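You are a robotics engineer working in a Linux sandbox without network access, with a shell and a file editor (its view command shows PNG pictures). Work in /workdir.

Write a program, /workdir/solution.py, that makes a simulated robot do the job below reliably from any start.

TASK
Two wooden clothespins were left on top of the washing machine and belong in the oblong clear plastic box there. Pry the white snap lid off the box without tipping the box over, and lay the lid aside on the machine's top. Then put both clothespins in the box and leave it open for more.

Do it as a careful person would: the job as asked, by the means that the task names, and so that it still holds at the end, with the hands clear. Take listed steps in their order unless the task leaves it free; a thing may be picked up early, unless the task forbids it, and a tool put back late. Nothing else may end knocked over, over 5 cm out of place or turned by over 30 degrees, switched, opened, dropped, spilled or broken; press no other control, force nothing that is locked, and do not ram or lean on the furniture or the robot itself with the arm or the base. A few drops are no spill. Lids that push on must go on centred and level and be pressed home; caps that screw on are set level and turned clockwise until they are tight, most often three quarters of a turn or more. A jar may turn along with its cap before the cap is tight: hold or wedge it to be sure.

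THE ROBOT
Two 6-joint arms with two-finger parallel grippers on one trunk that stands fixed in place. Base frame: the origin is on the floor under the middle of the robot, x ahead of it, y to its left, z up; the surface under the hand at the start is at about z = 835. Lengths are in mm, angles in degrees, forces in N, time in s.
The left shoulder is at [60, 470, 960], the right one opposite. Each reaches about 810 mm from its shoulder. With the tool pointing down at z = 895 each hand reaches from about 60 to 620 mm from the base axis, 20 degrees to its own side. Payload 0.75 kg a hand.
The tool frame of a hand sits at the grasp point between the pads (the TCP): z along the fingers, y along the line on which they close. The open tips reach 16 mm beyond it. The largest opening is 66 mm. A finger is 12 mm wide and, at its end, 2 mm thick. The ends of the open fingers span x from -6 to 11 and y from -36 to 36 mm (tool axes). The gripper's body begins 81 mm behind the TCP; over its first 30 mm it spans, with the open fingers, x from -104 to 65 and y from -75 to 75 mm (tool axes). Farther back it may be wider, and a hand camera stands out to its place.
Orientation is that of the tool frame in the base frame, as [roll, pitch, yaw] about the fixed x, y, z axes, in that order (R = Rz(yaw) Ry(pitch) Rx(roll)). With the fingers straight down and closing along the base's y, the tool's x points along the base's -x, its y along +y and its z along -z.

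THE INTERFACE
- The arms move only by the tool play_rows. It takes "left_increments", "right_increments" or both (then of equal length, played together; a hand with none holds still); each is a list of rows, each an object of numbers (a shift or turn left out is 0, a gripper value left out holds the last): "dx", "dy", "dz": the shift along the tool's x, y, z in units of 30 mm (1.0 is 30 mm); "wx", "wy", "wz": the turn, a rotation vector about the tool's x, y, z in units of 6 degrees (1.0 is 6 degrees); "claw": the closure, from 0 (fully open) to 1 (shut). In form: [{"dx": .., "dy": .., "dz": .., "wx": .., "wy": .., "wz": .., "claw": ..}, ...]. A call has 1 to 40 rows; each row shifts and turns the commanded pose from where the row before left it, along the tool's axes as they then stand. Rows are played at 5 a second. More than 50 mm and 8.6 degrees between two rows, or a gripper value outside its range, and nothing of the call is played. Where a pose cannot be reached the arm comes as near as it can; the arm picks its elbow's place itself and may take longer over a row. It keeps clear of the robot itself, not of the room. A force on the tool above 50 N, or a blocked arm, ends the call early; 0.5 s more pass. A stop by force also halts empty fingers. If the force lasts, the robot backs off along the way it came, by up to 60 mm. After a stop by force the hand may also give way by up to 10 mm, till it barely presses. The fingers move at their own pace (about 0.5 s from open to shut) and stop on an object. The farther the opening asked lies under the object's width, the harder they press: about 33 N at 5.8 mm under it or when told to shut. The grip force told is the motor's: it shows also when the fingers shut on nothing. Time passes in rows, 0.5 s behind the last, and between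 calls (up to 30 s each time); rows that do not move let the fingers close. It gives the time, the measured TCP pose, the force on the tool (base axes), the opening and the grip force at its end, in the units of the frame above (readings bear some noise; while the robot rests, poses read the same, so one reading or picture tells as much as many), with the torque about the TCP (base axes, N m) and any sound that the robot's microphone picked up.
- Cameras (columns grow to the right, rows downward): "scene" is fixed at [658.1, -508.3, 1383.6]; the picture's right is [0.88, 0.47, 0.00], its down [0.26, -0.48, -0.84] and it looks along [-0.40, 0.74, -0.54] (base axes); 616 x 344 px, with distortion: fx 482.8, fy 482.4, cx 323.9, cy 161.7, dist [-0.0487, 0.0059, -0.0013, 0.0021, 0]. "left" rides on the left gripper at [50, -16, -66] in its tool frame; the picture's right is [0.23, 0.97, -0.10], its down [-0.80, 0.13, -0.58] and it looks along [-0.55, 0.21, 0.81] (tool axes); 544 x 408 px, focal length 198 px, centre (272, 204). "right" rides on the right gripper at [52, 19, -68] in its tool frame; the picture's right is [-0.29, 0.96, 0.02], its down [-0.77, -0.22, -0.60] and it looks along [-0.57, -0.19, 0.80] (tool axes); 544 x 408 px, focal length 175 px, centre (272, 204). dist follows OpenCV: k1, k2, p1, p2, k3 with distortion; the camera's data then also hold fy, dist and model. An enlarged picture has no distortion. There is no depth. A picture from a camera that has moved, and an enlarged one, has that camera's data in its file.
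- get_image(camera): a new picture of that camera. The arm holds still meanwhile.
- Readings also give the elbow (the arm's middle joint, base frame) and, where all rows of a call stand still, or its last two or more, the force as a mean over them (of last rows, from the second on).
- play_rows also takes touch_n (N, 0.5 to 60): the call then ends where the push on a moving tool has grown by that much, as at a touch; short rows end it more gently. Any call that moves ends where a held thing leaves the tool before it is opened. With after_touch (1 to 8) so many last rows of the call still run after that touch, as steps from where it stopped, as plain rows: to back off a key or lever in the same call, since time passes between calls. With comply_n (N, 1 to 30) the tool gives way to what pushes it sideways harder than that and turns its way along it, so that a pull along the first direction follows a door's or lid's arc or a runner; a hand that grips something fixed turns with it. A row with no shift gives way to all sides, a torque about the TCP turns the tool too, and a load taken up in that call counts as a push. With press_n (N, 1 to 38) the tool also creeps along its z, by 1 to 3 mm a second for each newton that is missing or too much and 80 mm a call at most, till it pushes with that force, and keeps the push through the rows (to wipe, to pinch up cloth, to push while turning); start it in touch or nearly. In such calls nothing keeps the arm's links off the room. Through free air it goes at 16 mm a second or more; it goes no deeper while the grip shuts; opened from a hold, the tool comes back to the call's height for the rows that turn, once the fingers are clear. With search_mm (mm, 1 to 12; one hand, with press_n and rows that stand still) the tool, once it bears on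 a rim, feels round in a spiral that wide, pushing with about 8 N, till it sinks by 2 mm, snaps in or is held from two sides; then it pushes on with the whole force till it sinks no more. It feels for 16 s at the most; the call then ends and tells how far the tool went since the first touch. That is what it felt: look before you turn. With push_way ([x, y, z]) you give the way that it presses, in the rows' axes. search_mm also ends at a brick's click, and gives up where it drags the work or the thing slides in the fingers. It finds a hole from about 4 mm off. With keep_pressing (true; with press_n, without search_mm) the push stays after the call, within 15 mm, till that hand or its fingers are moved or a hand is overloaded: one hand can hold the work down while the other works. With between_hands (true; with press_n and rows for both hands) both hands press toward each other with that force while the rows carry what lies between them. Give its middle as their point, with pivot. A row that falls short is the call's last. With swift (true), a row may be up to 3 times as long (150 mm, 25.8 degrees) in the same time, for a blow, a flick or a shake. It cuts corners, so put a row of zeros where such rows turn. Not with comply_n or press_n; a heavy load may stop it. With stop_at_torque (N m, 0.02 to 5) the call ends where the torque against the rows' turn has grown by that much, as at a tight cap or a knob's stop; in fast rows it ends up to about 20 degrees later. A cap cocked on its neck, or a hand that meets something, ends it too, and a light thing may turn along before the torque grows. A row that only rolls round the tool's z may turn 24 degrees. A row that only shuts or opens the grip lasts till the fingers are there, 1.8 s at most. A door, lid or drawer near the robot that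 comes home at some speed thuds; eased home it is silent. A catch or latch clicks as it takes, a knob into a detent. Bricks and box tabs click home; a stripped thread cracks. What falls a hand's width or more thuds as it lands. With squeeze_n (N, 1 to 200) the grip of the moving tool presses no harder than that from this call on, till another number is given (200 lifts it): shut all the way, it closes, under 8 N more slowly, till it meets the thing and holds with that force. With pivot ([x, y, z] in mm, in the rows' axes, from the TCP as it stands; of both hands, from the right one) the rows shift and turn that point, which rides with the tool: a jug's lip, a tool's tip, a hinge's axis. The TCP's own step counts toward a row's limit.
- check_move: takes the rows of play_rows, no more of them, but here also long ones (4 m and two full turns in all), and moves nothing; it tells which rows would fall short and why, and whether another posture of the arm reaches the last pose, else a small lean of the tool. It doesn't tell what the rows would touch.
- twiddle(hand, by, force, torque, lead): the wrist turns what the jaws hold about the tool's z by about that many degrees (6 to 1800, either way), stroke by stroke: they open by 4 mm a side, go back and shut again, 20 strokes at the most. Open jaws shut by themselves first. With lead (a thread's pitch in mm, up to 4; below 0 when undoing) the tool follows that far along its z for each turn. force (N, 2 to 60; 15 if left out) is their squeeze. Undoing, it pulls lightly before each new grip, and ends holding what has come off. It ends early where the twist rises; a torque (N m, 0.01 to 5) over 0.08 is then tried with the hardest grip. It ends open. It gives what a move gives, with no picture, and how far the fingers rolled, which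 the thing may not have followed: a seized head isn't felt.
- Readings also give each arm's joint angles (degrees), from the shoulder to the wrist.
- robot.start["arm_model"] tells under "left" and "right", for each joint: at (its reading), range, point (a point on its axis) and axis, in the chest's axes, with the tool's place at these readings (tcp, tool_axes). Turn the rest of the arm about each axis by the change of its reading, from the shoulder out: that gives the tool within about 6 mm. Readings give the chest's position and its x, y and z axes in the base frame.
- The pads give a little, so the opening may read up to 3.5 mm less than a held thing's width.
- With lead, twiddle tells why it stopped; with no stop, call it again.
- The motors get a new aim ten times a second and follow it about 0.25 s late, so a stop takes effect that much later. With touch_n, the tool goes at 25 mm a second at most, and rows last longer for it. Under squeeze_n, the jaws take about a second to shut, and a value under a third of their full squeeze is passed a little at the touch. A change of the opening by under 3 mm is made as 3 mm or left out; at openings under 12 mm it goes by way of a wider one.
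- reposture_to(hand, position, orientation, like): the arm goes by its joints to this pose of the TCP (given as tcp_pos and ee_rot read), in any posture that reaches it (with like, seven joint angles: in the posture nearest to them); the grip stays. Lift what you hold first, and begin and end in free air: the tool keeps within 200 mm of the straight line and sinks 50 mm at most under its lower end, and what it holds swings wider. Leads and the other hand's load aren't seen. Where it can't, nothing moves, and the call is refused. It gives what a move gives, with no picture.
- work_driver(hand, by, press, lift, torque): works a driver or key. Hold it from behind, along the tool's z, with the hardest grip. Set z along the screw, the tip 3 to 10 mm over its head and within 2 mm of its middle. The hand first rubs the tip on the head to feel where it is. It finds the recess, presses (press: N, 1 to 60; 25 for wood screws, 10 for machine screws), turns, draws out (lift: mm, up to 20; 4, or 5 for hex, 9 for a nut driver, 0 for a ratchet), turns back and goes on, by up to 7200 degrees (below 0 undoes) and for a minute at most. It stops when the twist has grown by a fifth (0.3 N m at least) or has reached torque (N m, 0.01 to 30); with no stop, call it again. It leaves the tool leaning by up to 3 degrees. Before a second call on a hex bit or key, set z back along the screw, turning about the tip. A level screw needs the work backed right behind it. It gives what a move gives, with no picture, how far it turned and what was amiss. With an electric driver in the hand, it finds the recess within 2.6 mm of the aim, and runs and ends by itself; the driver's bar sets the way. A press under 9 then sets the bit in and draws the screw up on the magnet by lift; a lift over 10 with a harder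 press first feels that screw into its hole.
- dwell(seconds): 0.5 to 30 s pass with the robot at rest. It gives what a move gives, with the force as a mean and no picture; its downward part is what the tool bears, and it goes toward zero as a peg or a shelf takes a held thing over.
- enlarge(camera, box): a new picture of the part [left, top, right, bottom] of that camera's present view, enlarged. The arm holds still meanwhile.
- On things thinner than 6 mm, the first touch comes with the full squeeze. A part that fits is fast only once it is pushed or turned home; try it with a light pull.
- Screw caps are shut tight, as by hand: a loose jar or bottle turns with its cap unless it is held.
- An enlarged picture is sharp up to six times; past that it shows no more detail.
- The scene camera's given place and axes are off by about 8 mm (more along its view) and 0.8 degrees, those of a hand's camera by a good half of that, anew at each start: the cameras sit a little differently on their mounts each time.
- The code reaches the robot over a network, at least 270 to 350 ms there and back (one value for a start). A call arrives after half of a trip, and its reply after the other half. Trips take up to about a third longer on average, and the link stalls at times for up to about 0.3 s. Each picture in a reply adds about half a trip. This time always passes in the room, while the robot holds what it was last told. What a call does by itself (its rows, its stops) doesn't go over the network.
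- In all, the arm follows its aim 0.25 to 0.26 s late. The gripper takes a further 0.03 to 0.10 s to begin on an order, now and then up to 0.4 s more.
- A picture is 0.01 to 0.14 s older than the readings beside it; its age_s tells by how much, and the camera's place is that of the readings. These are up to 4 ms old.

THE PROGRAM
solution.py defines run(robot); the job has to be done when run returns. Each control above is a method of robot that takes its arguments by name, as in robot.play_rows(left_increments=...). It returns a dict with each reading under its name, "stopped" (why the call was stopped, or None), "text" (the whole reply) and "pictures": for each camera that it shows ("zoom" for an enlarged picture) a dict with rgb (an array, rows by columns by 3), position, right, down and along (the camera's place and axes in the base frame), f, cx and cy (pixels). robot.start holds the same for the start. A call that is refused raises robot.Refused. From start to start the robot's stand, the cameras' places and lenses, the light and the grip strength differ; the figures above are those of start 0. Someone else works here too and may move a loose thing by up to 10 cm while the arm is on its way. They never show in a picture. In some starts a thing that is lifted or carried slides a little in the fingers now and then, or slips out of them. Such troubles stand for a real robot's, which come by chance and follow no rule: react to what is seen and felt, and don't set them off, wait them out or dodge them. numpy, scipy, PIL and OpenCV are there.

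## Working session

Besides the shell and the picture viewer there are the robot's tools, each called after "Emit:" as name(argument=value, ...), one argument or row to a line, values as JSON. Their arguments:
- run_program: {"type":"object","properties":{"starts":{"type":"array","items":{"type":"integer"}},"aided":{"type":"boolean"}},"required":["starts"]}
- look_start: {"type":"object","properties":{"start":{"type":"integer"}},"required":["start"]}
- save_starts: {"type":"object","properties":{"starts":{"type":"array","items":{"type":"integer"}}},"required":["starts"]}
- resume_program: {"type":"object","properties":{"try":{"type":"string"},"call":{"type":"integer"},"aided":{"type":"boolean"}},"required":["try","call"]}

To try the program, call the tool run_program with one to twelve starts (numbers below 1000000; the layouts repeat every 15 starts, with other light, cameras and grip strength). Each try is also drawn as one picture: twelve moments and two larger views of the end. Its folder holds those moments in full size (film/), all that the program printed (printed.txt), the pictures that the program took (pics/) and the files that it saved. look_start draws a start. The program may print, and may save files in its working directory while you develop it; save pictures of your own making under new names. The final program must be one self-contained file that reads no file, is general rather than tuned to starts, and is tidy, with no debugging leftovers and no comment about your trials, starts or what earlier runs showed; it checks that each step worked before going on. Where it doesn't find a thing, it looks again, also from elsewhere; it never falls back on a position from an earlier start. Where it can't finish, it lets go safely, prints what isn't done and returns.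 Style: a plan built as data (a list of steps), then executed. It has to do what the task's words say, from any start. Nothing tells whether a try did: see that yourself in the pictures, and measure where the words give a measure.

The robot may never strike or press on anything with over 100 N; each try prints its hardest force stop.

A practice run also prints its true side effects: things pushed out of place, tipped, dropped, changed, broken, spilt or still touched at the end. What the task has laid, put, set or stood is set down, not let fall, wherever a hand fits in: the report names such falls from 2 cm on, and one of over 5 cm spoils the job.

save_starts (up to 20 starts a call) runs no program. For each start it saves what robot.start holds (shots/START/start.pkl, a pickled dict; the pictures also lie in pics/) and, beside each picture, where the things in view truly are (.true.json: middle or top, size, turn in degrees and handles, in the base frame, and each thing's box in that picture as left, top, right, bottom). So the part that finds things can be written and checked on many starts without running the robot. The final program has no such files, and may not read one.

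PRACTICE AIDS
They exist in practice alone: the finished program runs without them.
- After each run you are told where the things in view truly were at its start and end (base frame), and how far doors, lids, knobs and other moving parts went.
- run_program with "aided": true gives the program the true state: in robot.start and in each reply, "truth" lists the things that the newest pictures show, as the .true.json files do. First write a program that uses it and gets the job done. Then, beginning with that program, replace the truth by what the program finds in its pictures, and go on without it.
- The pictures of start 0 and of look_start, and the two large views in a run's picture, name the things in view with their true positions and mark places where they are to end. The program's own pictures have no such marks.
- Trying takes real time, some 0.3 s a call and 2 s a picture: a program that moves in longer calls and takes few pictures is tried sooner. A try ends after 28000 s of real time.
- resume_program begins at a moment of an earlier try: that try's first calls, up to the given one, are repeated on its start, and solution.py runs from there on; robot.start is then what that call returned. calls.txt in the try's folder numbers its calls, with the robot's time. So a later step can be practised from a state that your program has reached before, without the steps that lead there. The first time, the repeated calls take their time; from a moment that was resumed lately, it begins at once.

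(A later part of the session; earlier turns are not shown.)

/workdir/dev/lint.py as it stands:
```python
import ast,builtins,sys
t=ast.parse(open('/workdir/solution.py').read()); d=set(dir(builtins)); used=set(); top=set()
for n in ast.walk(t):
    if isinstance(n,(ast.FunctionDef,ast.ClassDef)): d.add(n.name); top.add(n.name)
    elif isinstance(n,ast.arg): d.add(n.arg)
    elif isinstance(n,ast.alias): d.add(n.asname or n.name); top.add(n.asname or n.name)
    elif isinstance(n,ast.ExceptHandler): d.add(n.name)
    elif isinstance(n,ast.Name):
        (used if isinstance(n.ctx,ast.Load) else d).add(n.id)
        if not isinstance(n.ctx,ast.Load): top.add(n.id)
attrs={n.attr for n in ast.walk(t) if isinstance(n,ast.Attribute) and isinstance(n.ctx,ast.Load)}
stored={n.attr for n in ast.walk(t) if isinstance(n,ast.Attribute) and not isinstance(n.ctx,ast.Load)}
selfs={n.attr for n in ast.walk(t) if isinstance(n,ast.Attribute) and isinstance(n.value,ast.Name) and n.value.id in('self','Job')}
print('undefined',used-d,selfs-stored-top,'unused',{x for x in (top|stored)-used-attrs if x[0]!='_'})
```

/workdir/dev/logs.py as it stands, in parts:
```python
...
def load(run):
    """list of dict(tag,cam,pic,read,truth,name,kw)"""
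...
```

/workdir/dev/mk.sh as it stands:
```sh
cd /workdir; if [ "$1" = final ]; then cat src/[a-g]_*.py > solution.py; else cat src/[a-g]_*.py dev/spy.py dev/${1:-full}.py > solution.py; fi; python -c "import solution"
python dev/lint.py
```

Emit:
run_program(
  starts=[606,700,701,702,703,704,705,706],
  aided=true,
)

```text
start 606: the program ran to its end; ended at 204 s after 95 calls; force stops 0; side effects: none; picture: runs/050_start606/film.png
truly, at the start (base frame, mm): food box middle [438.0, -86.0, 871.0], turned 92.0 degrees; wooden clothespin middle [472.0, 88.0, 849.0], turned 92.0 degrees; wooden clothespin middle [564.0, 85.0, 849.0], turned 178.0 degrees; lid middle [438.0, -86.0, 898.0], turned 92.0 degrees; washing machine program dial middle [313.0, -65.0, 769.0], turned to -0.0 degrees (shut 0.0, open 315.0); washing machine power button middle [327.0, -220.0, 753.0], slid to -0.0 (shut 0.0, open 2.0); washing machine soap drawer middle [398.0, 118.0, 762.0], slid to 0.0 (shut 0.0, open 200.0)
truly, at the end (base frame, mm): food box middle [437.0, -91.0, 871.0], turned 93.0 degrees; wooden clothespin middle [454.0, -97.0, 853.0], turned 94.0 degrees; food box top [437.0, -91.0, 846.0], turned 93.0 degrees; wooden clothespin middle [435.0, -102.0, 853.0], turned 93.0 degrees; washing machine power button middle [327.0, -220.0, 753.0], slid to -0.0 (shut 0.0, open 2.0); washing machine program dial middle [313.0, -65.0, 769.0], turned to -0.0 degrees (shut 0.0, open 315.0); washing machine soap drawer middle [398.0, 118.0, 762.0], slid to 0.0 (shut 0.0, open 200.0); lid middle [564.0, -160.0, 859.0], turned 92.0 degrees; tumble dryer program dial middle [272.0, 564.0, 769.0], turned to -0.0 degrees (shut 0.0, open 315.0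)
truly, parts that move: washing machine program dial turns from 0 (shut) to 315 (open) degrees: -0 at the start, -0 to -0 on the way, -0 at the end; washing machine power button slides from 0 (shut) to 2 (open) mm: -0 at the start, -0 to -0 on the way, -0 at the end; washing machine soap drawer slides from 0 (shut) to 200 (open) mm: 0 at the start, 0 to 0 on the way, 0 at the end; tumble dryer start button slides from 0 (shut) to 2 (open) mm: -0 at the start, -0 to -0 on the way, -0 at the end; washing machine start button slides from 0 (shut) to 2 (open) mm: -0 at the start, -0 to -0 on the way, -0 at the end; tumble dryer program dial turns from 0 (shut) to 315 (open) degrees: -0 at the start, -0 to -0 on the way, -0 at the end
Done: the lid lies aside and both clothespins are in the open box.

start 700: the program ran to its end; ended at 224 s after 109 calls; force stops 0; side effects: none; picture: runs/050_start700/film.png
truly, at the start (base frame, mm): food box middle [454.0, -101.0, 874.0], turned 86.0 degrees; wooden clothespin middle [508.0, 68.0, 852.0], turned 86.0 degrees; wooden clothespin middle [605.0, 56.0, 852.0], turned -176.0 degrees; lid middle [454.0, -101.0, 902.0], turned 86.0 degrees; washing machine program dial middle [332.0, -66.0, 772.0], turned to -0.0 degrees (shut 0.0, open 315.0); washing machine soap drawer middle [438.0, 106.0, 765.0], slid to 0.0 (shut 0.0, open 200.0); washing machine power button middle [328.0, -221.0, 756.0], slid to -0.0 (shut 0.0, open 2.0); washing machine start button middle [320.0, -326.0, 756.0], slid to -0.0 (shut 0.0, open 2.0)
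truly, at the end (base frame, mm): food box middle [444.0, -103.0, 874.0], turned 89.0 degrees; wooden clothespin middle [453.0, -120.0, 856.0], turned 79.0 degrees; food box top [444.0, -103.0, 849.0], turned 89.0 degrees; wooden clothespin middle [436.0, -111.0, 856.0], turned 78.0 degrees; washing machine power button middle [328.0, -221.0, 756.0], slid to -0.0 (shut 0.0, open 2.0); washing machine start button middle [320.0, -326.0, 756.0], slid to -0.0 (shut 0.0, open 2.0); washing machine program dial middle [332.0, -66.0, 772.0], turned to -0.0 degrees (shut 0.0, open 315.0); lid middle [570.0, -213.0, 863.0], turned 86.0 degrees; washing machine soap drawer middle [438.0, 106.0, 765.0], slid to 0.0 (shut 0.0, open 200.0)
truly, parts that move: washing machine program dial turns from 0 (shut) to 315 (open) degrees: -0 at the start, -0 to -0 on the way, -0 at the end; washing machine soap drawer slides from 0 (shut) to 200 (open) mm: 0 at the start, 0 to 0 on the way, 0 at the end; washing machine power button slides from 0 (shut) to 2 (open) mm: -0 at the start, -0 to -0 on the way, -0 at the end; washing machine start button slides from 0 (shut) to 2 (open) mm: -0 at the start, -0 to -0 on the way, -0 at the end; tumble dryer start button slides from 0 (shut) to 2 (open) mm: -0 at the start, -0 to -0 on the way, -0 at the end; tumble dryer program dial turns from 0 (shut) to 315 (open) degrees: -0 at the start, -0 to -0 on the way, -0 at the end
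Done: the lid lies aside and both clothespins are in the open box.

start 701: the program ran to its end; ended at 197 s after 94 calls; force stops 0; side effects: none; picture: runs/050_start701/film.png
truly, at the start (base frame, mm): food box middle [451.0, -56.0, 883.0], turned 96.0 degrees; wooden clothespin middle [472.0, 119.0, 861.0], turned 96.0 degrees; wooden clothespin middle [545.0, 130.0, 861.0], turned -173.0 degrees; lid middle [451.0, -56.0, 911.0], turned 96.0 degrees; washing machine program dial middle [324.0, -45.0, 780.0], turned to -0.0 degrees (shut 0.0, open 315.0); washing machine soap drawer middle [396.0, 144.0, 774.0], slid to 0.0 (shut 0.0, open 200.0); washing machine power button middle [349.0, -198.0, 764.0], slid to -0.0 (shut 0.0, open 2.0); washing machine start button middle [361.0, -303.0, 764.0], slid to -0.0 (shut 0.0, open 2.0); green goblet middle [704.0, 127.0, 929.0], turned 67.0 degrees
truly, at the end (base frame, mm): food box middle [446.0, -66.0, 883.0], turned 92.0 degrees; wooden clothespin middle [456.0, -74.0, 865.0], turned 84.0 degrees; food box top [446.0, -66.0, 858.0], turned 92.0 degrees; wooden clothespin middle [460.0, -70.0, 878.0], turned 106.0 degrees; washing machine power button middle [349.0, -198.0, 764.0], slid to -0.0 (shut 0.0, open 2.0); washing machine start button middle [361.0, -303.0, 764.0], slid to -0.0 (shut 0.0, open 2.0); washing machine soap drawer middle [396.0, 144.0, 774.0], slid to 0.0 (shut 0.0, open 200.0); washing machine program dial middle [324.0, -45.0, 780.0], turned to -0.0 degrees (shut 0.0, open 315.0); lid middle [584.0, -117.0, 872.0], turned 95.0 degrees; tumble dryer program dial middle [236.0, 579.0, 780.0], turned to -0.0 degrees (shut 0.0, open 315.0)
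truly, parts that move: washing machine program dial turns from 0 (shut) to 315 (open) degrees: -0 at the start, -0 to -0 on the way, -0 at the end; washing machine soap drawer slides from 0 (shut) to 200 (open) mm: 0 at the start, 0 to 0 on the way, 0 at the end; washing machine power button slides from 0 (shut) to 2 (open) mm: -0 at the start, -0 to -0 on the way, -0 at the end; washing machine start button slides from 0 (shut) to 2 (open) mm: -0 at the start, -0 to -0 on the way, -0 at the end; tumble dryer start button slides from 0 (shut) to 2 (open) mm: -0 at the start, -0 to -0 on the way, -0 at the end; tumble dryer program dial turns from 0 (shut) to 315 (open) degrees: -0 at the start, -0 to -0 on the way, -0 at the end
Done: the lid lies aside and both clothespins are in the open box.

start 702: the program ran to its end; ended at 200 s after 95 calls; force stops 0; side effects: none; picture: runs/050_start702/film.png
truly, at the start (base frame, mm): food box middle [480.0, -64.0, 880.0], turned 93.0 degrees; wooden clothespin middle [510.0, 111.0, 858.0], turned 93.0 degrees; wooden clothespin middle [605.0, 119.0, 858.0], turned -166.0 degrees; lid middle [480.0, -64.0, 908.0], turned 93.0 degrees; washing machine program dial middle [355.0, -46.0, 778.0], turned to -0.0 degrees (shut 0.0, open 315.0); washing machine start button middle [378.0, -305.0, 762.0], slid to -0.0 (shut 0.0, open 2.0); washing machine soap drawer middle [436.0, 140.0, 771.0], slid to 0.0 (shut 0.0, open 200.0)
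truly, at the end (base frame, mm): food box middle [484.0, -68.0, 880.0], turned 93.0 degrees; wooden clothespin middle [508.0, -70.0, 862.0], turned 92.0 degrees; food box top [484.0, -68.0, 855.0], turned 93.0 degrees; wooden clothespin middle [506.0, -66.0, 875.0], turned 94.0 degrees; washing machine start button middle [378.0, -305.0, 762.0], slid to -0.0 (shut 0.0, open 2.0); washing machine program dial middle [355.0, -46.0, 778.0], turned to -0.0 degrees (shut 0.0, open 315.0); washing machine soap drawer middle [436.0, 140.0, 771.0], slid to 0.0 (shut 0.0, open 200.0); lid middle [607.0, -135.0, 869.0], turned 93.0 degrees
truly, parts that move: washing machine program dial turns from 0 (shut) to 315 (open) degrees: -0 at the start, -0 to -0 on the way, -0 at the end; washing machine start button slides from 0 (shut) to 2 (open) mm: -0 at the start, -0 to -0 on the way, -0 at the end; washing machine soap drawer slides from 0 (shut) to 200 (open) mm: 0 at the start, 0 to 0 on the way, 0 at the end; tumble dryer start button slides from 0 (shut) to 2 (open) mm: -0 at the start, -0 to -0 on the way, -0 at the end; washing machine power button slides from 0 (shut) to 2 (open) mm: -0 at the start, -0 to -0 on the way, -0 at the end
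Done: the lid lies aside and both clothespins are in the open box.

start 703: the program ran to its end; ended at 223 s after 103 calls; force stops 0; side effects: none; picture: runs/050_start703/film.png
truly, at the start (base frame, mm): food box middle [461.0, -64.0, 875.0], turned 96.0 degrees; wooden clothespin middle [482.0, 112.0, 853.0], turned 96.0 degrees; wooden clothespin middle [580.0, 114.0, 853.0], turned 173.0 degrees; lid middle [461.0, -64.0, 903.0], turned 96.0 degrees; washing machine program dial middle [335.0, -53.0, 773.0], turned to -0.0 degrees (shut 0.0, open 315.0); washing machine power button middle [360.0, -206.0, 757.0], slid to -0.0 (shut 0.0, open 2.0); washing machine soap drawer middle [405.0, 136.0, 766.0], slid to 0.0 (shut 0.0, open 200.0); washing machine start button middle [372.0, -311.0, 757.0], slid to -0.0 (shut 0.0, open 2.0); tumble dryer start button middle [281.0, 313.0, 757.0], slid to -0.0 (shut 0.0, open 2.0)
truly, at the end (base frame, mm): food box middle [463.0, -67.0, 875.0], turned 97.0 degrees; wooden clothespin middle [468.0, -83.0, 857.0], turned 96.0 degrees; food box top [463.0, -67.0, 850.0], turned 97.0 degrees; wooden clothespin middle [468.0, -78.0, 870.0], turned 99.0 degrees; tumble dryer start button middle [281.0, 313.0, 757.0], slid to -0.0 (shut 0.0, open 2.0); washing machine power button middle [360.0, -206.0, 757.0], slid to -0.0 (shut 0.0, open 2.0); washing machine start button middle [372.0, -311.0, 757.0], slid to -0.0 (shut 0.0, open 2.0); tumble dryer power button middle [270.0, 417.0, 757.0], slid to -0.0 (shut 0.0, open 2.0); washing machine soap drawer middle [405.0, 136.0, 766.0], slid to 0.0 (shut 0.0, open 200.0); washing machine program dial middle [335.0, -53.0, 773.0], turned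 to -0.0 degrees (shut 0.0, open 315.0); lid middle [592.0, -170.0, 864.0], turned 97.0 degrees
truly, parts that move: washing machine program dial turns from 0 (shut) to 315 (open) degrees: -0 at the start, -0 to -0 on the way, -0 at the end; washing machine power button slides from 0 (shut) to 2 (open) mm: -0 at the start, -0 to -0 on the way, -0 at the end; washing machine soap drawer slides from 0 (shut) to 200 (open) mm: 0 at the start, 0 to 0 on the way, 0 at the end; washing machine start button slides from 0 (shut) to 2 (open) mm: -0 at the start, -0 to -0 on the way, -0 at the end; tumble dryer start button slides from 0 (shut) to 2 (open) mm: -0 at the start, -0 to -0 on the way, -0 at the end; tumble dryer power button slides from 0 (shut) to 2 (open) mm: -0 at the start, -0 to -0 on the way, -0 at the end; hot tap turns from 0 (shut) to 85 (open) degrees: 0 at the start, 0 to 0 on the way, 0 at the end; tumble dryer program dial turns from 0 (shut) to 315 (open) degrees: -0 at the start, -0 to -0 on the way, -0 at the end
Could not set the fingers down around the clothespin: the hand's camera does not see it where it was.
Done: the lid lies aside and both clothespins are in the open box.

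start 704: the program ran to its end; ended at 230 s after 115 calls; force stops 0; side effects: none; picture: runs/050_start704/film.png
truly, at the start (base frame, mm): food box middle [477.0, -41.0, 879.0], turned 94.0 degrees; wooden clothespin middle [504.0, 134.0, 857.0], turned 94.0 degrees; wooden clothespin middle [579.0, 147.0, 857.0], turned -180.0 degrees; lid middle [477.0, -41.0, 907.0], turned 94.0 degrees; washing machine program dial middle [351.0, -25.0, 776.0], turned to -0.0 degrees (shut 0.0, open 315.0); washing machine power button middle [370.0, -179.0, 760.0], slid to -0.0 (shut 0.0, open 2.0); washing machine soap drawer middle [429.0, 162.0, 770.0], slid to 0.0 (shut 0.0, open 200.0); washing machine start button middle [378.0, -284.0, 760.0], slid to -0.0 (shut 0.0, open 2.0); tumble dryer start button middle [311.0, 343.0, 760.0], slid to -0.0 (shut 0.0, open 2.0)
truly, at the end (base frame, mm): food box middle [471.0, -39.0, 879.0], turned 96.0 degrees; wooden clothespin middle [456.0, -50.0, 861.0], turned 92.0 degrees; food box top [471.0, -39.0, 854.0], turned 96.0 degrees; wooden clothespin middle [474.0, -53.0, 861.0], turned 91.0 degrees; washing machine start button middle [378.0, -284.0, 760.0], slid to -0.0 (shut 0.0, open 2.0); washing machine power button middle [370.0, -179.0, 760.0], slid to -0.0 (shut 0.0, open 2.0); washing machine soap drawer middle [429.0, 162.0, 770.0], slid to 0.0 (shut 0.0, open 200.0); tumble dryer power button middle [304.0, 448.0, 760.0], slid to -0.0 (shut 0.0, open 2.0); washing machine program dial middle [351.0, -25.0, 776.0], turned to -0.0 degrees (shut 0.0, open 315.0); lid middle [590.0, -225.0, 868.0], turned 96.0 degrees
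truly, parts that move: washing machine program dial turns from 0 (shut) to 315 (open) degrees: -0 at the start, -0 to -0 on the way, -0 at the end; washing machine power button slides from 0 (shut) to 2 (open) mm: -0 at the start, -0 to -0 on the way, -0 at the end; washing machine soap drawer slides from 0 (shut) to 200 (open) mm: 0 at the start, 0 to 0 on the way, 0 at the end; washing machine start button slides from 0 (shut) to 2 (open) mm: -0 at the start, -0 to -0 on the way, -0 at the end; tumble dryer start button slides from 0 (shut) to 2 (open) mm: -0 at the start, -0 to -0 on the way, -0 at the end; tumble dryer power button slides from 0 (shut) to 2 (open) mm: -0 at the start, -0 to -0 on the way, -0 at the end; hot tap turns from 0 (shut) to 85 (open) degrees: 0 at the start, 0 to 0 on the way, 0 at the end
Done: the lid lies aside and both clothespins are in the open box.

start 705: the program ran to its end; ended at 190 s after 95 calls; force stops 0; side effects: none; picture: runs/050_start705/film.png
truly, at the start (base frame, mm): food box middle [416.0, -8.0, 877.0], turned 96.0 degrees; wooden clothespin middle [438.0, 168.0, 854.0], turned 96.0 degrees; wooden clothespin middle [534.0, 173.0, 854.0], turned -161.0 degrees; lid middle [416.0, -8.0, 906.0], turned 96.0 degrees; washing machine soap drawer middle [362.0, 193.0, 766.0], slid to 0.0 (shut 0.0, open 200.0); washing machine program dial middle [290.0, 4.0, 773.0], turned to -0.0 degrees (shut 0.0, open 315.0); washing machine power button middle [314.0, -149.0, 757.0], slid to -0.0 (shut 0.0, open 2.0); washing machine start button middle [325.0, -254.0, 757.0], slid to -0.0 (shut 0.0, open 2.0); tumble dryer start button middle [240.0, 371.0, 757.0], slid to -0.0 (shut 0.0,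 open 2.0)
truly, at the end (base frame, mm): food box middle [414.0, -9.0, 877.0], turned 96.0 degrees; wooden clothespin middle [419.0, -22.0, 858.0], turned 97.0 degrees; food box top [414.0, -9.0, 851.0], turned 96.0 degrees; wooden clothespin middle [420.0, -14.0, 871.0], turned 97.0 degrees; washing machine start button middle [325.0, -254.0, 757.0], slid to -0.0 (shut 0.0, open 2.0); washing machine soap drawer middle [362.0, 193.0, 766.0], slid to 0.0 (shut 0.0, open 200.0); washing machine power button middle [314.0, -149.0, 757.0], slid to -0.0 (shut 0.0, open 2.0); washing machine program dial middle [290.0, 4.0, 773.0], turned to -0.0 degrees (shut 0.0, open 315.0); lid middle [557.0, -71.0, 865.0], turned 95.0 degrees
truly, parts that move: washing machine soap drawer slides from 0 (shut) to 200 (open) mm: 0 at the start, 0 to 0 on the way, 0 at the end; washing machine program dial turns from 0 (shut) to 315 (open) degrees: -0 at the start, -0 to -0 on the way, -0 at the end; washing machine power button slides from 0 (shut) to 2 (open) mm: -0 at the start, -0 to -0 on the way, -0 at the end; washing machine start button slides from 0 (shut) to 2 (open) mm: -0 at the start, -0 to -0 on the way, -0 at the end; tumble dryer start button slides from 0 (shut) to 2 (open) mm: -0 at the start, -0 to -0 on the way, -0 at the end
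Done: the lid lies aside and both clothespins are in the open box.

start 706: the program ran to its end; ended at 223 s after 102 calls; force stops 0; side effects: none; picture: runs/050_start706/film.png
truly, at the start (base frame, mm): food box middle [438.0, -64.0, 872.0], turned 93.0 degrees; wooden clothespin middle [470.0, 110.0, 850.0], turned 93.0 degrees; wooden clothespin middle [559.0, 108.0, 850.0], turned -176.0 degrees; lid middle [438.0, -64.0, 900.0], turned 93.0 degrees; washing machine program dial middle [313.0, -45.0, 769.0], turned to -0.0 degrees (shut 0.0, open 315.0); washing machine soap drawer middle [395.0, 140.0, 762.0], slid to 0.0 (shut 0.0, open 200.0); washing machine power button middle [329.0, -199.0, 753.0], slid to -0.0 (shut 0.0, open 2.0); washing machine start button middle [334.0, -304.0, 753.0], slid to -0.0 (shut 0.0, open 2.0)
truly, at the end (base frame, mm): food box middle [441.0, -68.0, 872.0], turned 93.0 degrees; wooden clothespin middle [433.0, -77.0, 853.0], turned 96.0 degrees; food box top [441.0, -68.0, 847.0], turned 93.0 degrees; wooden clothespin middle [457.0, -68.0, 853.0], turned 101.0 degrees; washing machine power button middle [329.0, -199.0, 753.0], slid to -0.0 (shut 0.0, open 2.0); washing machine start button middle [334.0, -304.0, 753.0], slid to -0.0 (shut 0.0, open 2.0); washing machine soap drawer middle [395.0, 140.0, 762.0], slid to 0.0 (shut 0.0, open 200.0); washing machine program dial middle [313.0, -45.0, 769.0], turned to -0.0 degrees (shut 0.0, open 315.0); lid middle [559.0, -138.0, 860.0], turned 92.0 degrees
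truly, parts that move: washing machine program dial turns from 0 (shut) to 315 (open) degrees: -0 at the start, -0 to -0 on the way, -0 at the end; washing machine soap drawer slides from 0 (shut) to 200 (open) mm: 0 at the start, 0 to 0 on the way, 0 at the end; washing machine power button slides from 0 (shut) to 2 (open) mm: -0 at the start, -0 to -0 on the way, -0 at the end; washing machine start button slides from 0 (shut) to 2 (open) mm: -0 at the start, -0 to -0 on the way, -0 at the end; tumble dryer start button slides from 0 (shut) to 2 (open) mm: -0 at the start, -0 to -0 on the way, -0 at the end; tumble dryer program dial turns from 0 (shut) to 315 (open) degrees: -0 at the start, -0 to -0 on the way, -0 at the end
Could not set the fingers down around the clothespin: the hand's camera does not see it where it was.
Done: the lid lies aside and both clothespins are in the open box.
```

```bash
cd /workdir; cat > dev/near.py <<'E'
import pickle,glob,sys
for f in sorted(glob.glob(f'/workdir/runs/{sys.argv[1]}*/log.pkl')):
    L=pickle.load(open(f,'rb')); out=[]; side=None; prev=''; heard=[]; F=0
    for name,kw,tag,d in L:
        if d.get('heard'): heard.append(tag[:4]+':'+d['heard'])
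        for s in('left','right'):
            if s+'_ft_force' in d: F=max(F,sum(v*v for v in d[s+'_ft_force'])**.5)
        if name=='play_rows' and tag=='stow_pin':
            if prev!='stow_pin':
                side=min(('left','right'),key=lambda s:d[s+'_finger_gap']); out.append('|'); z0=d[side+'_tcp_pos'][2]
            elif d[side+'_finger_gap']<60: out.append(f"{d[side+'_finger_gap']}/{d[side+'_grip_force']:.0f}@{d[side+'_tcp_pos'][2]-z0:.0f}")
        prev=tag
    n=lambda t:sum(l[0]=='enlarge' and l[2]==t for l in L)
    print(f.split('/')[-2][9:],' '.join(out),heard,'strokes',n('pry'),'looks',n('straddle_pin'),f'F{F:.0f}')
E
python dev/near.py 050; cat dev/slip.py | head -40
```

```text
606 | 21.1/0@-0 21.1/0@25 16.9/0@26 16.9/0@103 | 21.1/0@-0 21.1/0@16 16.9/0@15 16.9/0@99 ['pry:pop'] strokes 1 looks 4 F33
700 | 21.0/0@0 21.3/0@22 17.4/0@24 17.4/0@99 | 21.0/0@-5 21.3/0@12 17.4/0@12 17.4/0@98 ['pry:pop'] strokes 1 looks 6 F33
701 | 21.2/0@-1 21.2/0@20 17.2/0@23 17.2/0@95 | 21.2/0@3 21.2/0@15 17.2/0@14 17.2/0@87 ['pry:pop'] strokes 1 looks 4 F34
702 | 21.2/0@-3 21.2/0@24 17.2/0@23 17.2/0@98 | 20.9/0@-3 21.2/0@20 17.2/0@23 17.2/0@95 ['pry:pop'] strokes 1 looks 5 F37
703 | 21.4/0@-3 21.4/0@15 17.4/0@15 17.4/0@107 | 21.4/0@-2 21.4/0@10 17.4/0@12 17.4/0@107 ['pry:pop'] strokes 1 looks 6 F32
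704 | 21.2/0@-3 21.2/0@12 17.4/0@14 17.4/0@105 | 21.2/0@-5 21.2/0@11 17.1/0@13 17.1/0@104 ['pry:pop'] strokes 2 looks 5 F36
705 | 21.8/0@-3 21.8/0@11 17.8/0@16 17.8/0@98 | 21.8/0@-7 21.8/0@15 17.8/0@15 17.8/0@98 ['pry:pop'] strokes 1 looks 4 F31
706 | 21.3/0@5 21.3/0@12 17.1/0@12 17.1/0@101 | 21.3/0@-0 21.3/0@16 17.1/0@16 17.1/0@92 ['pry:pop'] strokes 1 looks 6 F36
_move=Rig.move; _n=Counter()
def move(self,goals,step=25.0,free=True):
    """test only: open the fingers part of the way"""
    tag=SPY.tag; _n[tag]+=1; k=int(abs(self.start['left_tcp_pos'][0]*10))
    if _n[tag]==1 and tag in('lay_lid_aside','carry_pin'):
        (arm,g),=goals.items(); g=g[-1] if isinstance(g,list) else g; o=arm.goal
        y=round(SPY.thing('food box')['centre'][0]); lid,pin=CASES[min(CASES,key=lambda c:abs(c-y))]
        part=lid if tag=='lay_lid_aside' else pin
        _move(self,{arm:Pose(o.p+(g.p-o.p)*part,o.R)},step); self.grip(arm,arm.gap+12); self.grip(arm,0)
    _move(self,goals,step,free)
Rig.move=move
CASES={414:(0.02,0.3),436:(0.25,0.7),402:(0.45,1.0),463:(0.7,0.5)}
_run=run
def run(robot):
    global PLAN
    r=Spy(robot); out=open('out.txt','w'); notes=[]
    def say(*a): print(*a,file=out,flush=True)
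    def tap(name):
        f=getattr(Job,name)
        def g(*a,**k):
            v=f(*a,**k); notes.append(f'{name[:5]}={round(float(v),2 if abs(v)<3 else 0)}'); return v
        setattr(Job,name,g)
    for name in('touch_down','slope_of_lid','box_stands','wood_seen','overhang'): tap(name)
    def wrap(step):
        def act(job):
            r.tag=step.action.__name__; n=len(r.log); err=''; notes.clear(); r.job=job
            try: step.action(job)
            except Setback as e: err='!! '+str(e)[:200]; raise
            finally:
                fits=[round(f['match'],2) for l in r.log[n:] for f in l[1].get('fits',[])]
                extra={'hold_box':lambda:np.round([*job.sizes,job.scale],3).tolist(),'choose_spot':lambda:job.spot,
                  'choose_grip':lambda:f'{job.grip.arm.side} {job.grip.dip} {job.grip.offset} {job.grip.pick(job.pin,job.obstacles).cost:.0f} {job.grip.place(job.box,job.scale).cost:.0f}'}.get(r.tag,lambda:'')
                try: extra=extra()
                except Exception: extra=''
                say(f"#{n}-{len(r.log)-1} t{job.rig.readings['time']:.0f} {r.tag} f{r.n-len(fits)}{fits} {extra} {' '.join(notes)} gap {job.left.gap:.1f} {job.right.gap:.1f}",[l[3]['heard'] for l in r.log[n:] if l[3].get('heard')] or '',r.state('box','pin' if 'pin' in r.tag else 'lid') if err or r.tag in('hold_box','pry','lift_lid','lay_lid_aside','pick_pin','stow_pin') else '',err)
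        return replace(step,action=act)
    PLAN=[wrap(s) for s in PLAN]
    try: _run(r)
    finally: r.save()
```

```bash
cd /workdir && sh dev/mk.sh slip
```

```text
undefined set() set() unused {'time'}
```

Emit:
run_program(
  starts=[0,5],
  aided=true,
)

```text
start 0: the program ran to its end; ended at 322 s after 151 calls; force stops 0; side effects: none; picture: runs/051_start0/film.png
truly, at the start (base frame, mm): food box middle [416.0, -8.0, 877.0], turned 96.0 degrees; wooden clothespin middle [438.0, 168.0, 854.0], turned 96.0 degrees; wooden clothespin middle [534.0, 173.0, 854.0], turned -161.0 degrees; lid middle [416.0, -8.0, 906.0], turned 96.0 degrees; washing machine program dial middle [290.0, 4.0, 773.0], turned to -0.0 degrees (shut 0.0, open 315.0); washing machine power button middle [314.0, -149.0, 757.0], slid to -0.0 (shut 0.0, open 2.0); washing machine soap drawer middle [362.0, 193.0, 766.0], slid to 0.0 (shut 0.0, open 200.0); washing machine start button middle [325.0, -254.0, 757.0], slid to -0.0 (shut 0.0, open 2.0)
truly, at the end (base frame, mm): food box middle [416.0, -25.0, 877.0], turned 99.0 degrees; wooden clothespin middle [409.0, -16.0, 858.0], turned 94.0 degrees; food box top [416.0, -25.0, 851.0], turned 99.0 degrees; wooden clothespin middle [433.0, -29.0, 858.0], turned 99.0 degrees; washing machine start button middle [325.0, -254.0, 757.0], slid to -0.0 (shut 0.0, open 2.0); washing machine soap drawer middle [362.0, 193.0, 766.0], slid to 0.0 (shut 0.0, open 200.0); washing machine power button middle [314.0, -149.0, 757.0], slid to -0.0 (shut 0.0, open 2.0); washing machine program dial middle [290.0, 4.0, 773.0], turned to -0.0 degrees (shut 0.0, open 315.0); lid middle [556.0, -113.0, 865.0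], turned 95.0 degrees
truly, parts that move: washing machine program dial turns from 0 (shut) to 315 (open) degrees: -0 at the start, -0 to -0 on the way, -0 at the end; washing machine power button slides from 0 (shut) to 2 (open) mm: -0 at the start, -0 to -0 on the way, -0 at the end; washing machine soap drawer slides from 0 (shut) to 200 (open) mm: 0 at the start, 0 to 0 on the way, 0 at the end; washing machine start button slides from 0 (shut) to 2 (open) mm: -0 at the start, -0 to -0 on the way, -0 at the end; tumble dryer start button slides from 0 (shut) to 2 (open) mm: -0 at the start, -0 to -0 on the way, -0 at the end; hot tap turns from 0 (shut) to 85 (open) degrees: 0 at the start, 0 to 0 on the way, 0 at the end
Could not lay the lid aside: the fingers do not hold the tab.
Could not carry the clothespin over the box: the fingers do not hold the clothespin.
Done: the lid lies aside and both clothespins are in the open box.

start 5: the program ran to its end; ended at 311 s after 152 calls; force stops 0; side effects: none; picture: runs/051_start5/film.png
truly, at the start (base frame, mm): food box middle [466.0, -48.0, 873.0], turned 91.0 degrees; wooden clothespin middle [502.0, 125.0, 851.0], turned 91.0 degrees; wooden clothespin middle [598.0, 135.0, 851.0], turned -159.0 degrees; lid middle [466.0, -48.0, 900.0], turned 91.0 degrees; washing machine program dial middle [341.0, -25.0, 771.0], turned to -0.0 degrees (shut 0.0, open 315.0); washing machine power button middle [352.0, -180.0, 755.0], slid to -0.0 (shut 0.0, open 2.0); washing machine soap drawer middle [429.0, 157.0, 764.0], slid to 0.0 (shut 0.0, open 200.0); washing machine start button middle [354.0, -285.0, 755.0], slid to -0.0 (shut 0.0, open 2.0)
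truly, at the end (base frame, mm): food box middle [469.0, -53.0, 873.0], turned 91.0 degrees; wooden clothespin middle [477.0, -67.0, 855.0], turned 92.0 degrees; food box top [469.0, -53.0, 849.0], turned 91.0 degrees; wooden clothespin middle [492.0, -50.0, 855.0], turned 94.0 degrees; washing machine start button middle [354.0, -285.0, 755.0], slid to -0.0 (shut 0.0, open 2.0); washing machine power button middle [352.0, -180.0, 755.0], slid to -0.0 (shut 0.0, open 2.0); washing machine soap drawer middle [429.0, 157.0, 764.0], slid to 0.0 (shut 0.0, open 200.0); washing machine program dial middle [341.0, -25.0, 771.0], turned to -0.0 degrees (shut 0.0, open 315.0); lid middle [577.0, -130.0, 862.0], turned 84.0 degrees
truly, parts that move: washing machine program dial turns from 0 (shut) to 315 (open) degrees: -0 at the start, -0 to -0 on the way, -0 at the end; washing machine power button slides from 0 (shut) to 2 (open) mm: -0 at the start, -0 to -0 on the way, -0 at the end; washing machine soap drawer slides from 0 (shut) to 200 (open) mm: 0 at the start, 0 to 0 on the way, 0 at the end; washing machine start button slides from 0 (shut) to 2 (open) mm: -0 at the start, -0 to -0 on the way, -0 at the end; tumble dryer start button slides from 0 (shut) to 2 (open) mm: -0 at the start, -0 to -0 on the way, -0 at the end
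Could not lay the lid aside: the fingers do not hold the tab.
Could not carry the clothespin over the box: the fingers do not hold the clothespin.
Done: the lid lies aside and both clothespins are in the open box.
```

```bash
cd /workdir && sh dev/mk.sh final && cp solution.py /tmp/solution_f4.py && rm -rf /tmp/src_f4 && cp -r src /tmp/src_f4 && wc -l solution.py && awk 'length>120' solution.py | wc -l; grep -nE "truth|pickle|open\(|imwrite|SPY" solution.py
```

```text
undefined set() set() unused {'run'}
1457 solution.py
0
```

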